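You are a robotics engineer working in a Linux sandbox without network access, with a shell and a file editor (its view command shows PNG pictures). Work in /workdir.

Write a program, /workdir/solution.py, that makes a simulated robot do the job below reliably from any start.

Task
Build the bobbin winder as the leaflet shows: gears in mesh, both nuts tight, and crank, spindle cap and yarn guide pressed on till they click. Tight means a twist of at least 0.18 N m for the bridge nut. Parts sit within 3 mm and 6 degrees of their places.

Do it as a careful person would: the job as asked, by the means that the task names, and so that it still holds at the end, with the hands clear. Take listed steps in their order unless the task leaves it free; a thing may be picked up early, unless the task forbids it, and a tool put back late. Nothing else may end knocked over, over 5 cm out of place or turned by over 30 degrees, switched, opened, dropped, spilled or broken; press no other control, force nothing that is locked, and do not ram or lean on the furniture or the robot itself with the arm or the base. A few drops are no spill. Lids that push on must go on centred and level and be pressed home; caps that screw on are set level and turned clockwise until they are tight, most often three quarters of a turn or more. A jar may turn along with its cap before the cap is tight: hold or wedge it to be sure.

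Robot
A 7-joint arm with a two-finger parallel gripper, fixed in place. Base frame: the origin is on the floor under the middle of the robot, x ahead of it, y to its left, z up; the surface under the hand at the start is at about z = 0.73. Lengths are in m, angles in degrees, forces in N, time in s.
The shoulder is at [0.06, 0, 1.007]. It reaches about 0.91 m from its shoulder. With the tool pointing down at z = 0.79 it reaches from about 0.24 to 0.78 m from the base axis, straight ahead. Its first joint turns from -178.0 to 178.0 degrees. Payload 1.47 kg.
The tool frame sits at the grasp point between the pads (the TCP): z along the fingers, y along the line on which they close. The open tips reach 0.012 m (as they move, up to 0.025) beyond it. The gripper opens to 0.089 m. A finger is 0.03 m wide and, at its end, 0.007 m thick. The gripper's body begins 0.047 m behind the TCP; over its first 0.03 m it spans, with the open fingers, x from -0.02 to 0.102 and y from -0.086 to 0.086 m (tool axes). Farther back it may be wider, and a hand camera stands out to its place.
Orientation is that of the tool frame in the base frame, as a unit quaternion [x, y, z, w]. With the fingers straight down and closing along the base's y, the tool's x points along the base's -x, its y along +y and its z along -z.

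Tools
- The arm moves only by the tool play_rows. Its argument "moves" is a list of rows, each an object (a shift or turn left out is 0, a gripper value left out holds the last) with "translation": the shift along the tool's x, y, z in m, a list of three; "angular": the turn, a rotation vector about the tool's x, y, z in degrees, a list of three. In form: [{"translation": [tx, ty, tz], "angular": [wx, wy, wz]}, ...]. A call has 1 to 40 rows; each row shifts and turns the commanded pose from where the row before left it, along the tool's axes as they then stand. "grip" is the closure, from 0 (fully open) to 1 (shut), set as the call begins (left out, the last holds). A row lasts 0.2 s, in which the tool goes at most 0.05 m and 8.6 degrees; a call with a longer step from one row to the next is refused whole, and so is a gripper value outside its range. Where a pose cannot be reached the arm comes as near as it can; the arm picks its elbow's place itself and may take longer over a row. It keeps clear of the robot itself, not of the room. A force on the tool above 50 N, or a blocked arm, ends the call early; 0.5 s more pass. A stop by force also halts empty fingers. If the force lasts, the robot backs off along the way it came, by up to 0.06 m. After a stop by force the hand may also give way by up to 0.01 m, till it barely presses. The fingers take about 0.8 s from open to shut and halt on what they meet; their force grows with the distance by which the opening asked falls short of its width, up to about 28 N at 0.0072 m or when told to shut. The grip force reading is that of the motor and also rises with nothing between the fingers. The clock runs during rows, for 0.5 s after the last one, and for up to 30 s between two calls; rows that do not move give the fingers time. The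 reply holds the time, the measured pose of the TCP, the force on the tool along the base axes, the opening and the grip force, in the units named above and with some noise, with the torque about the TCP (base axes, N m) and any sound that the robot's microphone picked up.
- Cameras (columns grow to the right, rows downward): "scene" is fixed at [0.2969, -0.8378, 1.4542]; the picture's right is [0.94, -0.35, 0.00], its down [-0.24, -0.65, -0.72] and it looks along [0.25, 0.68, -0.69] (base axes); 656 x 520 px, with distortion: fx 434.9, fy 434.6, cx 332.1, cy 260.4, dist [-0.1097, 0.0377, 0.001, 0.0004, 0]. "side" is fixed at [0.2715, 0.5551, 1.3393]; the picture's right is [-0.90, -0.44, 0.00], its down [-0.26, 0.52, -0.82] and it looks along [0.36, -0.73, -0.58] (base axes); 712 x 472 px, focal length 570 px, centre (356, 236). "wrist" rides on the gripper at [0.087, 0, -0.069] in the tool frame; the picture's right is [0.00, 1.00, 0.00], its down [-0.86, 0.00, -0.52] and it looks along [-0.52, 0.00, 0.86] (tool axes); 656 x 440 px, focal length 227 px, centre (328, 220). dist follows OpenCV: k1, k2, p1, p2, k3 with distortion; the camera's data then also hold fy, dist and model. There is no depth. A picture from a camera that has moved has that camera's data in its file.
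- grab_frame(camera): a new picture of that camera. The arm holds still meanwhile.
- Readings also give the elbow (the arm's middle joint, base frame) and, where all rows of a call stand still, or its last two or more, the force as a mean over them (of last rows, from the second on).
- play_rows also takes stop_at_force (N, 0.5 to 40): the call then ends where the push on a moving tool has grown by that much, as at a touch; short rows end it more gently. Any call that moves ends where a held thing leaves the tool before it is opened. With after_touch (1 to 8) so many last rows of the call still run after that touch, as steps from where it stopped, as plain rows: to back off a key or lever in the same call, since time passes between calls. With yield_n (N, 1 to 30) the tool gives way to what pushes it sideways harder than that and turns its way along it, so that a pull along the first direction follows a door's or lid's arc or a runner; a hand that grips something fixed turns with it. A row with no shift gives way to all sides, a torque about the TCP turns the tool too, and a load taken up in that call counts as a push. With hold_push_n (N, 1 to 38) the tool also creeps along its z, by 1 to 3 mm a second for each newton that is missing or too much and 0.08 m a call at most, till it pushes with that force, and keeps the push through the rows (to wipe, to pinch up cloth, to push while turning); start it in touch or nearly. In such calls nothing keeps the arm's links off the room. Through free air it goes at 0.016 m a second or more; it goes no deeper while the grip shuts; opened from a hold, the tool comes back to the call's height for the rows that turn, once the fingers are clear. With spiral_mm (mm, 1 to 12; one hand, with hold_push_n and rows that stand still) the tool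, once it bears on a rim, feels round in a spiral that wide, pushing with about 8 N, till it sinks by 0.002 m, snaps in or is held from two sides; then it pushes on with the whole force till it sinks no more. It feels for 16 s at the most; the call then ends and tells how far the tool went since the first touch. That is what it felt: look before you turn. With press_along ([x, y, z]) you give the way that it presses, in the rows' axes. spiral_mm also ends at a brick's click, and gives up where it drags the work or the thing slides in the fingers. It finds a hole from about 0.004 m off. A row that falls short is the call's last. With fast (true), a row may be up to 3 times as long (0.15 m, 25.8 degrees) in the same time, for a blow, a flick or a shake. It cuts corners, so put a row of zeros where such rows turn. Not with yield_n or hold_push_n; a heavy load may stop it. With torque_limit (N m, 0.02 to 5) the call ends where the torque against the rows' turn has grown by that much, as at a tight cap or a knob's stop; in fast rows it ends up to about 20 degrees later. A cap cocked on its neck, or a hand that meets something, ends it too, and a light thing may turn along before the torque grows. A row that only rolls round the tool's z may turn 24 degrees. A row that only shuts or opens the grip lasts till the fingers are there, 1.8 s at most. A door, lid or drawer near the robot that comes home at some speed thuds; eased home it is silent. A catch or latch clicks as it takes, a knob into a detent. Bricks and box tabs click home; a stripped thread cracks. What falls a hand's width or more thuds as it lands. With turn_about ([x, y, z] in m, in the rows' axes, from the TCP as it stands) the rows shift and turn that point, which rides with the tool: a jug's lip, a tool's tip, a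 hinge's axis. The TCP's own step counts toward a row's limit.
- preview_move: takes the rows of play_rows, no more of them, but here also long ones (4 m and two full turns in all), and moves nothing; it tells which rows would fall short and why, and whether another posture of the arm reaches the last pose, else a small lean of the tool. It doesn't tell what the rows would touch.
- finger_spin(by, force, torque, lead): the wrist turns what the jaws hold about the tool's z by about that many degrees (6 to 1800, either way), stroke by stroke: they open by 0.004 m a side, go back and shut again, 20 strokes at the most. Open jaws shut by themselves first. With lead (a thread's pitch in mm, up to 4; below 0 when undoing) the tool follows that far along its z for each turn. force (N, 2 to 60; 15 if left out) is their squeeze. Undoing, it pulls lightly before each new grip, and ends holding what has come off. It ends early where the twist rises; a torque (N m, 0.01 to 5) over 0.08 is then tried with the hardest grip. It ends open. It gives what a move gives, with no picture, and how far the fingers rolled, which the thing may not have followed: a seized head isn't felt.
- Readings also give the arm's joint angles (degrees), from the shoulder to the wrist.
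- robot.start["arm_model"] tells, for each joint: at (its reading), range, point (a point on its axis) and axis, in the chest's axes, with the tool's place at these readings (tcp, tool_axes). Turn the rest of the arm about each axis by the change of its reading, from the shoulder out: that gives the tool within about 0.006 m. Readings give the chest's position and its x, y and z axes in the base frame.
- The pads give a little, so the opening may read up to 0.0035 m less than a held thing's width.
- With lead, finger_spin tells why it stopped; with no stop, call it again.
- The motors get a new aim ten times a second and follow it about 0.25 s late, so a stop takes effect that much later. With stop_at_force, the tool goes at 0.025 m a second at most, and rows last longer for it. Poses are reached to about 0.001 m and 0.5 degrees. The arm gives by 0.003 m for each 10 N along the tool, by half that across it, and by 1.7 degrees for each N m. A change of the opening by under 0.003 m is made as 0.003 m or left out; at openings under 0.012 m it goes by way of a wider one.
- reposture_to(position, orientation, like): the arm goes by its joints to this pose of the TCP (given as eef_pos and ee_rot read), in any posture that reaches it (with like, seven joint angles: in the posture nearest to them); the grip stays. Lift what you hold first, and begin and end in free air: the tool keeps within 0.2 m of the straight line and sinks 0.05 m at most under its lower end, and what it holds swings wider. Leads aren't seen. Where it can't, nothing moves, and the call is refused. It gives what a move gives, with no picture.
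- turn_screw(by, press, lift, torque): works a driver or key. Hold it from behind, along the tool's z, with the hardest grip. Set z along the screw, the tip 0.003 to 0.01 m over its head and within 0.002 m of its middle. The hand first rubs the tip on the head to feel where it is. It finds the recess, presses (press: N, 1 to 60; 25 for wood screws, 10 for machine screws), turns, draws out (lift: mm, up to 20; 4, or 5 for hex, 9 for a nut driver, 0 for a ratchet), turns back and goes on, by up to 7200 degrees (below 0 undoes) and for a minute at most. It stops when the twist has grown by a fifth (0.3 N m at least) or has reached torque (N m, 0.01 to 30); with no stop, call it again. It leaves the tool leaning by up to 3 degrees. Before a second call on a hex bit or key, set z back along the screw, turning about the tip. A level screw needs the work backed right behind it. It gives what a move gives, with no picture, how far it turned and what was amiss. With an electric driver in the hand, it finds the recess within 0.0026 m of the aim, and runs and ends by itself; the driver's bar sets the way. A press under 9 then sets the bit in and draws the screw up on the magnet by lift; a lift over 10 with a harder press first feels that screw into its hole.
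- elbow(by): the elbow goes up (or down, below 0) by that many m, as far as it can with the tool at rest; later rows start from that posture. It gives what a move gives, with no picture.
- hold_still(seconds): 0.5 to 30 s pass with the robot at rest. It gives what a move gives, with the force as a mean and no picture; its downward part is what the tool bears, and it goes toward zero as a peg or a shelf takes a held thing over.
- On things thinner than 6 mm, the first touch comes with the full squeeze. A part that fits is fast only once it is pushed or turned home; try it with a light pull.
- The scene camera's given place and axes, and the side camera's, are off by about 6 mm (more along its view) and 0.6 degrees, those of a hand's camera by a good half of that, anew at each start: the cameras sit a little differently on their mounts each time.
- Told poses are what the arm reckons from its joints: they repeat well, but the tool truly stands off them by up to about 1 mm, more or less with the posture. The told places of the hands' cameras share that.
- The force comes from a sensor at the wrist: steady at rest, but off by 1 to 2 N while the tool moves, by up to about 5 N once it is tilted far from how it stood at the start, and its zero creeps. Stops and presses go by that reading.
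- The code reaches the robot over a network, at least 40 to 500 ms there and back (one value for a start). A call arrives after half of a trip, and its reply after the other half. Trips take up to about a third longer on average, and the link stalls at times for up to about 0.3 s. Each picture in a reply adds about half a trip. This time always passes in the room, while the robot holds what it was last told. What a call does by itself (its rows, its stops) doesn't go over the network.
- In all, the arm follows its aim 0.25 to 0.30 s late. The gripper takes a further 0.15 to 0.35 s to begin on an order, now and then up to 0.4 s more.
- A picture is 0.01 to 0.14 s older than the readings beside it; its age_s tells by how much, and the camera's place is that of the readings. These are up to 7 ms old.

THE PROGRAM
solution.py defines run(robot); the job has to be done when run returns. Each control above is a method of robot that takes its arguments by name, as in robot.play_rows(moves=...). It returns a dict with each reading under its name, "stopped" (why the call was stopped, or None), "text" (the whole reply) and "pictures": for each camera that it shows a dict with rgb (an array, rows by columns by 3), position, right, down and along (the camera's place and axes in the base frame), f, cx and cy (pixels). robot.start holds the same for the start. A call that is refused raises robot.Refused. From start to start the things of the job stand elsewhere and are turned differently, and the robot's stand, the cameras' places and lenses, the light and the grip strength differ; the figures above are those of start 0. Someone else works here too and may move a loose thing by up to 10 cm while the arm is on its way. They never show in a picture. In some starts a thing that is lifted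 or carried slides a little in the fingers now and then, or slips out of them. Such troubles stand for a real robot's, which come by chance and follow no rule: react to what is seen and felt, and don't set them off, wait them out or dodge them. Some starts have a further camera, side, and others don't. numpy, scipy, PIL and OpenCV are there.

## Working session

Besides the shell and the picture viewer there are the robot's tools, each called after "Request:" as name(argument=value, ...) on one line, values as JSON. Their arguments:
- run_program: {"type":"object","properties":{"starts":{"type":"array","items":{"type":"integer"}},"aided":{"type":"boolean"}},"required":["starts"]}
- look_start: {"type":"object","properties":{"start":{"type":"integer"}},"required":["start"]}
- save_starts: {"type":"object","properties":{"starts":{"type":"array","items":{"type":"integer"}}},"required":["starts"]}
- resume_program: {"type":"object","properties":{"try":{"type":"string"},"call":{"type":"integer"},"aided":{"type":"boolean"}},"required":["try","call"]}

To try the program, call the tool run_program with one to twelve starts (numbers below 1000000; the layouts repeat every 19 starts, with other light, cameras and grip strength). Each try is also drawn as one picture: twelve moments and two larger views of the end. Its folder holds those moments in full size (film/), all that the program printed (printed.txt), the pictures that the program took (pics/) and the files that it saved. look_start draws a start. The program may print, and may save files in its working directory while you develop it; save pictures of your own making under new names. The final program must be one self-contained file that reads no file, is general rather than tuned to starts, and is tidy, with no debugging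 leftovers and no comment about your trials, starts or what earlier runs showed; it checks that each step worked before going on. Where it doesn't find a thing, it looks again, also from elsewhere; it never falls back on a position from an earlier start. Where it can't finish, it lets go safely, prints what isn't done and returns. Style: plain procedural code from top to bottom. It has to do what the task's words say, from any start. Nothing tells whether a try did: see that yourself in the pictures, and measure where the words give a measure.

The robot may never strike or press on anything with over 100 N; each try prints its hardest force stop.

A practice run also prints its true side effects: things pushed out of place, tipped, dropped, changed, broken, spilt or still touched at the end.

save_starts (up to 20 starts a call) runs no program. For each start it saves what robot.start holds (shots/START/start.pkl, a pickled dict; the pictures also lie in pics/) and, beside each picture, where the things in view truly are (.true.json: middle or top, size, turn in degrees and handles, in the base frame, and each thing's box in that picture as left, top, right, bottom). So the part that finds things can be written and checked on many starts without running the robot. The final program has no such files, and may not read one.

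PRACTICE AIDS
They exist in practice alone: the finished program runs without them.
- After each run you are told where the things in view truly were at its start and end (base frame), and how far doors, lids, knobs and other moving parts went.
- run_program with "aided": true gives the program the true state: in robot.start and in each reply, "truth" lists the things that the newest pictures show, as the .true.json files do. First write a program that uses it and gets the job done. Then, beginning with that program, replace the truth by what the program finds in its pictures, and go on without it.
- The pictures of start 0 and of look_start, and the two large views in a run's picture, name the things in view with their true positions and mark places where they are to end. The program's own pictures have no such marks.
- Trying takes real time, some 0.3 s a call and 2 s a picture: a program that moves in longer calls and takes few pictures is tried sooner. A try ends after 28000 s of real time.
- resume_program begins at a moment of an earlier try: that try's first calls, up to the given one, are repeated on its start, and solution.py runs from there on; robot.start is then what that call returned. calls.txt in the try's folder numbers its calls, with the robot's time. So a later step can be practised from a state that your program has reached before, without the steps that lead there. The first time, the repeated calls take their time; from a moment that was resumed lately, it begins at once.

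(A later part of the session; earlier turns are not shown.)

View /workdir/v/a.png

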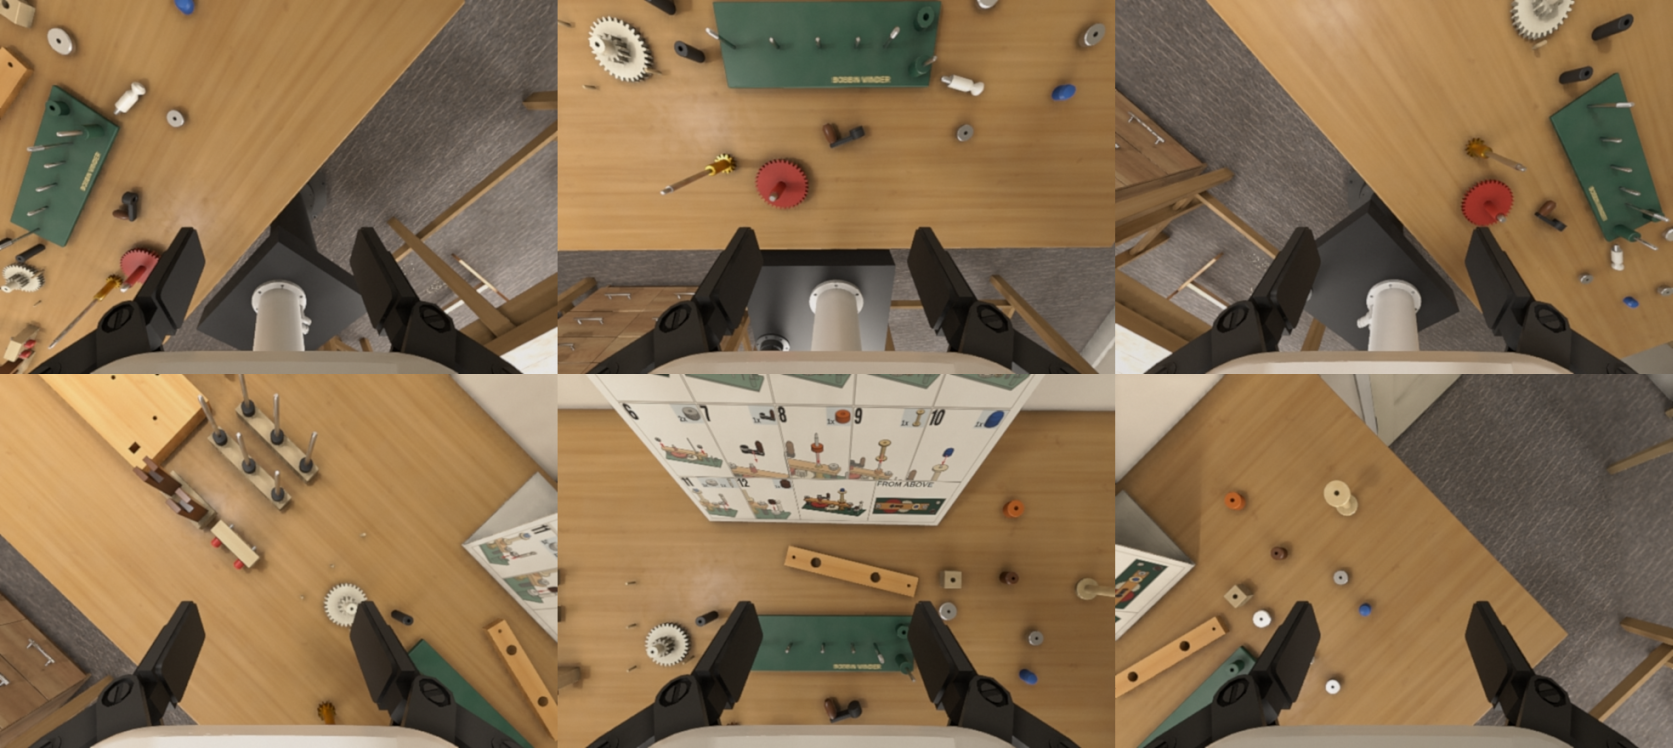

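```bash
cd /workdir && ls && cat lib1.py
```

```text
dev.py
g_base.pkl
g_base.py
g_parts.py
geo.py
kin.py
lib0.py
lib1.py
pics
runs
shots
solution.py
start0
t.py
v
vis.py
import numpy as np, pickle
from scipy.spatial.transform import Rotation as Rot
ST={}
np.set_printoptions(precision=4,suppress=True,linewidth=200)
CAM=np.array([0.087,0,-0.069])
def note(r):
    ST['p']=np.array(r['eef_pos'],float); ST['R']=Rot.from_quat(r['ee_rot']).as_matrix(); ST['r']=r; ST['q']=np.array(r['joint angles'])
    if 'truth' in r: ST['truth']=r['truth']
    return r
def hand(az=0,tilt=0):
    "camera side (tool x) toward azimuth az; tilt>0: fingers point toward az, camera on top"
    return Rot.from_euler('z',az,degrees=True).as_matrix()@Rot.from_euler('y',-tilt,degrees=True).as_matrix()@np.diag([1.,-1,-1])
def rows_to(p0,R0,p1,R1,step=0.045,astep=8):
    rv=Rot.from_matrix(R0.T@R1).as_rotvec()
    n=int(max(1,np.ceil(np.linalg.norm(p1-p0)/step),np.ceil(np.degrees(np.linalg.norm(rv))/astep)))
    rows=[]
    for i in range(n):
        R=R0@Rot.from_rotvec(rv*i/n).as_matrix()
        rows.append({'translation':(R.T@(p1-p0)/n).tolist(),'angular':np.degrees(rv/n).tolist()})
    return rows
Z={'translation':[0,0,0],'angular':[0,0,0]}
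def show(tag,r):
    print(tag,'t',r['clock'],'p',r['eef_pos'],'F',r['force'],'T',r['wrist_torque'],'o',r['opening'],'g',r['grip_force'],'stop',r['stopped'],{k:v for k,v in r.items() if k not in ('stopped','clock','eef_pos','ee_rot','force','wrist_torque','opening','grip_force','joint angles','elbow','chest position','chest axes','truth','text','pictures') and 'joints allow' not in k})
def go(robot,p,R=None,step=0.045,still=1,v=False,**k):
    p=np.array(p,float)
    if R is None: R=ST['R']
    rows=rows_to(ST['p'],ST['R'],p,R,step)+[Z]*still
    while rows:
        r=note(robot.play_rows(moves=rows[:40],**k)); rows=rows[40:]
        if r['stopped']: break
    e=Rot.from_matrix(ST['R']@R.T).as_rotvec()
    if v or (not r['stopped'] and np.linalg.norm(ST['p']-p)>0.003): print('go',np.round(p,4),'err',np.round((ST['p']-p)*1000,1),np.round(np.degrees(e),2),r['stopped'],r['force'],ST['q'].round(0))
    return r
def repost(robot,p,R,like):
    return note(robot.reposture_to(position=list(map(float,p)),orientation=Rot.from_matrix(R).as_quat().tolist(),like=list(map(float,like))))
def grip(robot,w,n=5):
    return note(robot.play_rows(moves=[Z]*n,grip=float(np.clip(1-w/0.0889,0,1))))
LOG=[]
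def snap(robot,cam='wrist',tag=''):
    r=robot.grab_frame(camera=cam)
    if 'truth' in r: ST['truth']=r['truth']
    c=dict(r['pictures'][cam]); c.update(cam=cam,tag=tag,p=ST['p'],R=ST['R'],q=ST['q'],opening=ST['r']['opening'],truth=r.get('truth'))
    LOG.append(c); return c
def save(): pickle.dump(LOG,open('log.pkl','wb'))
def tr(name,k=0):
    return [t for t in ST['truth'] if t['name']==name][k]
def tip(w): return 0.012+np.sqrt(0.055**2-(0.035465-(0.0889-w)/2)**2)-0.042039
def turn_go(robot,p,az,tilt=0,**k):
    "go with the roll unwound through the outward direction"
    R=hand(az,tilt); p=np.array(p,float)
    x=ST['R'][:,0]; a0=np.degrees(np.arctan2(x[1],x[0]))
    if abs(a0-az)>150: go(robot,(p+ST['p'])/2,hand((a0+az)/2,0),still=0)
    return go(robot,p,R,**k)
def orbit(robot,c,tag,azs=(-90,0,90),h=0.07,ahead=0.035):
    for az in azs:
        R=hand(az); turn_go(robot,np.array([c[0],c[1],0.73+h+0.02])-ahead*R[:,0],az,still=2); snap(robot,'wrist',tag)
def up(robot,z): 
    return go(robot,[ST['p'][0],ST['p'][1],z],still=0)
def pick(robot,c,az,w,ztip,margin=0.02):
    up(robot,0.95)
    turn_go(robot,[c[0],c[1],0.95],az,grip=1-min(0.0889,w+margin)/0.0889)
    go(robot,[c[0],c[1],0.73+ztip+tip(w)+0.015],hand(az))
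    r=go(robot,[c[0],c[1],0.73+ztip+tip(w)],hand(az),step=0.004,stop_at_force=6)
    r=grip(robot,0,3); show('closed',r)
    ST['grasp']=ST['p'].copy()
def probe(robot,d,f=5,step=0.002,tag='probe',**k):
    n=int(np.ceil(d/step)); r=note(robot.play_rows(moves=[{'translation':[0,0,d/n]}]*n+[Z]*2,stop_at_force=f,**k)); sh(tag,r); return r
def sh(tag,r):
    print(tag,'t',r['clock'],'p',r['eef_pos'],'rise %.1f'%((ST['p'][2]-ST.get('grasp',ST['p'])[2])*1000),'F',r['force'],'T',r['wrist_torque'],'o',r['opening'],'g',r['grip_force'],'|',' / '.join(l.split('; the commanded')[0][:130] for l in r['text'].split('\n') if l.split(':')[0] not in ('clock','eef_pos','ee_rot','force','wrist_torque','opening','grip_force','joint angles','elbow','chest position','chest axes','mean force') and 'joints allow' not in l))
show=sh
def tt(robot,*names):
    snap(robot,'wrist','chk '+names[0])
    print('   truth',[(t['name'],t['centre'],t['yaw'],t['tilt'],t['foot_top_z']) for t in ST['truth'] if t['name'] in names])
def hand_boxes(w):
    t=tip(w);h=w/2
    B=[(-.027,.027,-.05,.05,-.10,-.047),(-.038,.038,-.05,.05,-.30,-.10),(-.056,-.03,-.018,.018,-.13,-.092),(.073,.11,-.016,.016,-.11,-.072),(.03,.08,-.01,.01,-.135,-.09)]
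    for s in (-1,1):
        for x,y0,y1,z0,z1 in ((.015,h,h+.007,t-.042,t),(.011,h,h+.0125,t-.042,t-.006),(.014,h,h+.022,t-.055,t-.04),(.013,h,max(h+.042,.05),-.078,t-.052)):
            B.append((-x,x,min(s*y0,s*y1),max(s*y0,s*y1),z0,z1))
    return np.array(B)
def cloud(skip=None):
    P=[]
    for t in ST['all']:
        if t is skip: continue
        c=np.array(t['centre']);s=np.array(t['size']);z0,z1=t['foot_top_z']
        if t['name']=='winder base':
            P+=[[c[0]+x,c[1]+y,z] for x,y,h in ((0,.135,.072),(0,-.082,.072),(-.028,-.13,.062),(.028,-.13,.027),(0,.072,.04),(0,.012,.04),(0,-.04,.04)) for z in 0.73+np.linspace(0,h,8)]
            P+=[[c[0]+x,c[1]+y,.74] for x in np.linspace(-.052,.052,12) for y in np.linspace(-.155,.155,32)]
            P+=[[c[0]+.209+.476*u,c[1]+y,.73+.88*u] for u in np.linspace(0,.3,30) for y in np.linspace(-.21,.215,43)]
            P+=[[c[0]+x,c[1]+.52,z] for x in np.linspace(-.1,.2,30) for z in np.linspace(.73,.83,10)]
            P+=[[c[0]+.115+x,c[1]-.222+y,.75] for x in (-.015,0,.015) for y in (-.015,0,.015)]
        elif t['name']=='bridge':
            a=np.radians(t['yaw']);P+=[[c[0]+u*np.cos(a)-v*np.sin(a),c[1]+u*np.sin(a)+v*np.cos(a),z1] for u in np.linspace(-.122,.122,25) for v in (-.018,0,.018)]
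        else:
            r=max(s[:2])/2 if t['tilt']<45 else max(s)/2
            for z in np.arange(z1,z0,-.008):
                rr=r if 'gear' not in t['name'] or z<z0+.024 else .009
                P+=[[c[0]+rr*np.cos(a),c[1]+rr*np.sin(a),z] for a in np.arange(0,6.28,.008/rr)]
    return np.array(P)
def clear(P,p,R,w):
    X=(P-p)@R;B=hand_boxes(w)
    d=np.maximum(np.maximum(B[None,:,0::2]-X[:,None],X[:,None]-B[None,:,1::2]),0)
    return np.linalg.norm(d,axis=2).min()
def best_az(t,w,z,azs=range(-120,121,10)):
    P=cloud(t);c=t['centre']
    return max(azs,key=lambda a:min(.015,min(clear(P,np.array([c[0],c[1],z+d]),hand(a),w) for d in (0,.02,.05)))-abs(a)*1e-5)
def orbit(robot,t,azs,h,ahead=0.04):
    P=cloud();c=t['centre']
    for az in azs:
        R=hand(az);p=np.array([c[0],c[1],0.75+h])-ahead*R[:,0]
        if np.hypot(p[0]-.06,p[1])>.705: continue
        while min(clear(P,p+[0,0,d],R,.0889) for d in (0,.02,.04,.06))<.012: p[2]+=.01
        up(robot,.92);turn_go(robot,[p[0],p[1],max(.92,p[2])],az,still=0);go(robot,p,R,still=2);snap(robot,'wrist',t['name']);LOG[-1]['thing']=t
def model(s):
    m=s['arm_model']; A=np.array(s['chest axes']).T; c=np.array(s['chest position'])
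    return dict(at=np.array(m['at']),rng=np.array(m['range']),pt=np.array(m['point'])@A.T+c,ax=np.array(m['axis'])@A.T,tcp=A@np.array(m['tcp'])+c,R=A@np.array(m['tool_axes']).T)
def rod(a,t):
    K=np.array([[0,-a[2],a[1]],[a[2],0,-a[0]],[-a[1],a[0],0]]); return np.eye(3)+np.sin(t)*K+(1-np.cos(t))*K@K
def fk(M,q):
    R=np.eye(3);t=np.zeros(3);P=[];A=[]
    for i in range(7):
        p=R@M['pt'][i]+t;a=R@M['ax'][i];a/=np.linalg.norm(a);P.append(p);A.append(a)
        Q=rod(a,np.radians(q[i]-M['at'][i]));R=Q@R;t=Q@(t-p)+p
    return R@M['tcp']+t,R@M['R'],np.array(P),np.array(A)
def ik(M,p,R,q0,it=60):
    q=np.array(q0,float)
    for k in range(it):
        x,Q,P,A=fk(M,q)
        e=np.r_[p-x,0.3*Rot.from_matrix(R@Q.T).as_rotvec()]
        if np.linalg.norm(e)<1e-4: return q,True
        J=np.vstack([np.cross(A,x-P).T,0.3*A.T])
        dq=J.T@np.linalg.solve(J@J.T+1e-4*np.eye(6),e)
        dq*=min(1,0.3/np.abs(dq).max())
        q=np.clip(q+np.degrees(dq),M['rng'][:,0],M['rng'][:,1])
    return q,False

def planar(p,R):
    M=ST['M'];b=np.degrees(np.arctan2(p[1]-.2*R[1,2],p[0]-.06-.2*R[0,2]));x=R[:,0]
    az=np.degrees(np.arctan2(x[1],x[0]))
    q=np.array([b,20,0,110,0,50,np.clip((b-az+180)%360-180,-170,170)])
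    for k in range(4):
        q[2]=0;q,ok=ik(M,np.array(p),R,q)
    return q,ok
def jump(robot,p,R):
    q,ok=planar(p,R);t=ST['r']['clock'];r=repost(robot,p,R,q)
    if not ok or np.abs(ST['q']-q).max()>5 or np.linalg.norm(ST['p']-p)>.002: print('jump',ok,q.round(0),ST['q'].round(0),(ST['p']-p)*1000,r['clock']-t)
    return r
def fine(robot,p,R,v=False):
    p=np.array(p,float);go(robot,p,R,still=2)
    if v: print('  fine',((ST['p']-p)*1000).round(1),np.degrees(Rot.from_matrix(ST['R']@R.T).as_rotvec()).round(2))
def pick(robot,t,w,ztip,az=None,margin=0.016,c=None):
    c=t['centre'] if c is None else c;z=0.73+ztip+tip(w);wo=min(.0889,w+margin)
    if az is None: az=best_az(t,wo,z)
    up(robot,0.95);grip(robot,wo,1)
    jump(robot,[c[0],c[1],0.95],hand(az))
    fine(robot,[c[0],c[1],z+0.02],hand(az))
    r=go(robot,[c[0],c[1],z],hand(az),step=0.004,stop_at_force=6)
    ST['grasp']=ST['p'].copy()
    r=grip(robot,0,3); sh('closed az %d'%az,r)
    return az
def over(robot,xy,rise,az,high=0.1):
    z=ST['grasp'][2]
    up(robot,max(z+high,z+rise+.02,.95));jump(robot,[xy[0],xy[1],ST['p'][2]],hand(az))
    fine(robot,[xy[0],xy[1],z+rise+.01],hand(az))
    fine(robot,[xy[0],xy[1],z+rise],hand(az),True)
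def begin(robot):
    note(robot.start); ST['all']=ST['truth'];ST['M']=model(robot.start)
    ST['b']=np.array([0.563,0.21])
def th(n,k=0): return [t for t in ST['all'] if t['name']==n][k]
def release(robot,w):
    r=grip(robot,w,3);up(robot,.95)

S0={'arm_model': {'at': [53.3, -5.85, 0.71, 114.53, 0.05, 71.32, -126.09], 'range': [[-175.0, 175.0], [-116.0, 118.0], [-175.0, 175.0], [-3.0, 181.0], [-175.0, 175.0], [-95.0, 178.0], [-175.0, 175.0]], 'point': [[0.06, 0.0, 0.0], [0.06, 0.0, 0.0], [0.0422, -0.0239, 0.2915], [0.0728, 0.0183, 0.2968], [0.2781, 0.3009, 0.2605], [0.2781, 0.3009, 0.2605], [0.3229, 0.3623, 0.1635]], 'axis': [[0.0, 0.0, 1.0], [-0.8018, 0.5976, 0.0], [-0.0609, -0.0817, 0.9948], [-0.8091, 0.5877, -0.0013], [0.5571, 0.7662, -0.3203], [-0.8089, 0.5879, -0.0004], [0.0004, -0.0002, -1.0]], 'slides': [False, False, False, False, False, False, False], 'tcp': [0.3229, 0.3623, 0.0138], 'tool_axes': [[-1.0, -0.0013, -0.0004], [-0.0013, 1.0, -0.0002], [0.0004, -0.0002, -1.0]]}, 'chest axes': [[1.0, 0.0004, 0.0], [-0.0004, 1.0, 0.0], [0.0, 0.0, 1.0]], 'chest position': [0.0, -0.0001, 1.0069]}
T14=[{'name': 'spindle gear', 'centre': [0.446, 0.381, 0.8], 'size': [0.033, 0.033, 0.141], 'yaw': 62.0, 'tilt': 0, 'foot_top_z': [0.73, 0.871], 'box': [315, 309, 337, 383]}, {'name': 'double gear', 'centre': [0.425, 0.467, 0.748], 'size': [0.079, 0.079, 0.037], 'yaw': -176.0, 'tilt': 0, 'foot_top_z': [0.73, 0.767], 'box': [294, 395, 348, 444]}, {'name': 'large gear', 'centre': [0.41, 0.255, 0.768], 'size': [0.094, 0.094, 0.077], 'yaw': 92.0, 'tilt': 0, 'foot_top_z': [0.73, 0.807], 'box': [339, 292, 393, 340]}, {'name': 'spacer', 'centre': [0.548, 0.491, 0.749], 'size': [0.018, 0.018, 0.038], 'yaw': -163.0, 'tilt': 0, 'foot_top_z': [0.73, 0.768], 'box': [229, 392, 244, 417]},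 {'name': 'spacer', 'centre': [0.58, 0.417, 0.749], 'size': [0.018, 0.018, 0.038], 'yaw': -88.0, 'tilt': 0, 'foot_top_z': [0.73, 0.768], 'box': [232, 351, 246, 375]}, {'name': 'bridge', 'centre': [0.692, 0.243, 0.735], 'size': [0.244, 0.036, 0.01], 'yaw': -108.0, 'tilt': 0, 'foot_top_z': [0.73, 0.74], 'box': [171, 254, 274, 331]}, {'name': 'drive collar', 'centre': [0.596, -0.065, 0.736], 'size': [0.03, 0.03, 0.012], 'yaw': -32.0, 'tilt': 0, 'foot_top_z': [0.73, 0.742], 'box': [315, 212, 328, 223]}, {'name': 'wooden bobbin', 'centre': [0.74, -0.079, 0.763], 'size': [0.04, 0.04, 0.066], 'yaw': 134.0, 'tilt': 0, 'foot_top_z': [0.73, 0.796], 'box': [258, 180, 276, 211]}, {'name': 'tension disc', 'centre': [0.454, 0.168, 0.734], 'size': [0.032, 0.032, 0.009], 'yaw': 19.0, 'tilt': 0, 'foot_top_z': [0.73, 0.739], 'box': [346, 283, 363, 296]}, {'name': 'tension weight', 'centre': [0.757, -0.149, 0.739], 'size': [0.024, 0.024, 0.018], 'yaw': 115.0, 'tilt': 0, 'foot_top_z': [0.73, 0.748], 'box': [270, 185, 278, 195]}, {'name': 'bridge nut', 'centre': [0.472, -0.087, 0.736], 'size': [0.026, 0.026, 0.012], 'yaw': 108.0, 'tilt': 0, 'foot_top_z': [0.73, 0.742], 'box': [369, 216, 380, 224]}, {'name': 'bridge nut', 'centre': [0.483, -0.145, 0.736], 'size': [0.026, 0.026, 0.012], 'yaw': -139.0, 'tilt': 0, 'foot_top_z': [0.73, 0.742], 'box': [370, 203, 381, 211]}, {'name': 'crank', 'centre': [0.847, -0.117, 0.741], 'size': [0.064, 0.024, 0.04], 'yaw': 24.0, 'tilt': 90, 'foot_top_z': [0.726, 0.755], 'box': [225, 185, 248, 198]}, {'name': 'spindle cap', 'centre': [0.436, 0.063, 0.739], 'size': [0.022, 0.022, 0.018], 'yaw': -162.0, 'tilt': 0, 'foot_top_z': [0.73, 0.748], 'box': [370, 253, 380, 265]}, {'name': 'yarn guide', 'centre': [0.543, -0.268, 0.738], 'size': [0.018, 0.018, 0.066], 'yaw':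 -114.0, 'tilt': 89, 'foot_top_z': [0.727, 0.75], 'box': [352, 175, 375, 186]}, {'name': 'winder base', 'centre': [0.563, 0.21, 0.766], 'size': [0.31, 0.104, 0.072], 'yaw': -90.0, 'tilt': 0, 'foot_top_z': [0.73, 0.802], 'box': [235, 230, 342, 356]}]

def begin(robot):
    note(robot.start); ST['all']=[dict(t) for t in T14];ST['M']=model(S0)
    ST['b']=np.array([0.563,0.21])
def moved(t,xy,z0):
    h=t['foot_top_z'][1]-t['foot_top_z'][0];t['centre']=[xy[0],xy[1],.73+z0+h/2];t['foot_top_z']=[.73+z0,.73+z0+h]
def roll(robot,deg,**k):
    n=int(np.ceil(abs(deg)/k.pop('astep',8)));r=note(robot.play_rows(moves=[{'angular':[0,0,deg/n]}]*n,**k));sh('roll %g'%deg,r);return r
def u(a): return np.array([np.cos(np.radians(a)),np.sin(np.radians(a)),0])
def now(n): return [t for t in ST['truth'] if t['name']==n][0]
def tcp_for(C,R,w,depth,px=0): return np.array(C)-R[:,2]*(tip(w)-depth)-R[:,0]*px
def take(robot,p,R,wo):
    up(robot,.97);grip(robot,wo,1);a=p-R[:,2]*.04
    hi=np.array([a[0],a[1],.95]);
    if np.hypot(hi[0]-.06,hi[1])>.72: hi[:2]*=.93
    jump(robot,hi,R);fine(robot,a,R);fine(robot,p-R[:,2]*.012,R);snap(robot,'wrist','pre')
    go(robot,p,R,step=.004,stop_at_force=6);ST['grasp']=ST['p'].copy();sh('took',grip(robot,0,3))
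def lower(robot,d,f=4,step=.002,tag='lower'):
    r=go(robot,ST['p']-[0,0,d],ST['R'],step=step,stop_at_force=f,still=2);sh(tag,r);return r
def press(robot,xy,ztop,az,f):
    up(robot,.97);grip(robot,0,1);jump(robot,[*xy,.97],hand(az));fine(robot,[*xy,.73+ztop+.0245+.006],hand(az));ST['grasp']=np.array([0,0,.7545])
    probe(robot,.025,3,tag='touch')
    for F in f: sh('press %d'%F,note(robot.play_rows(moves=[Z]*6,hold_push_n=F)))
    up(robot,.97)
```

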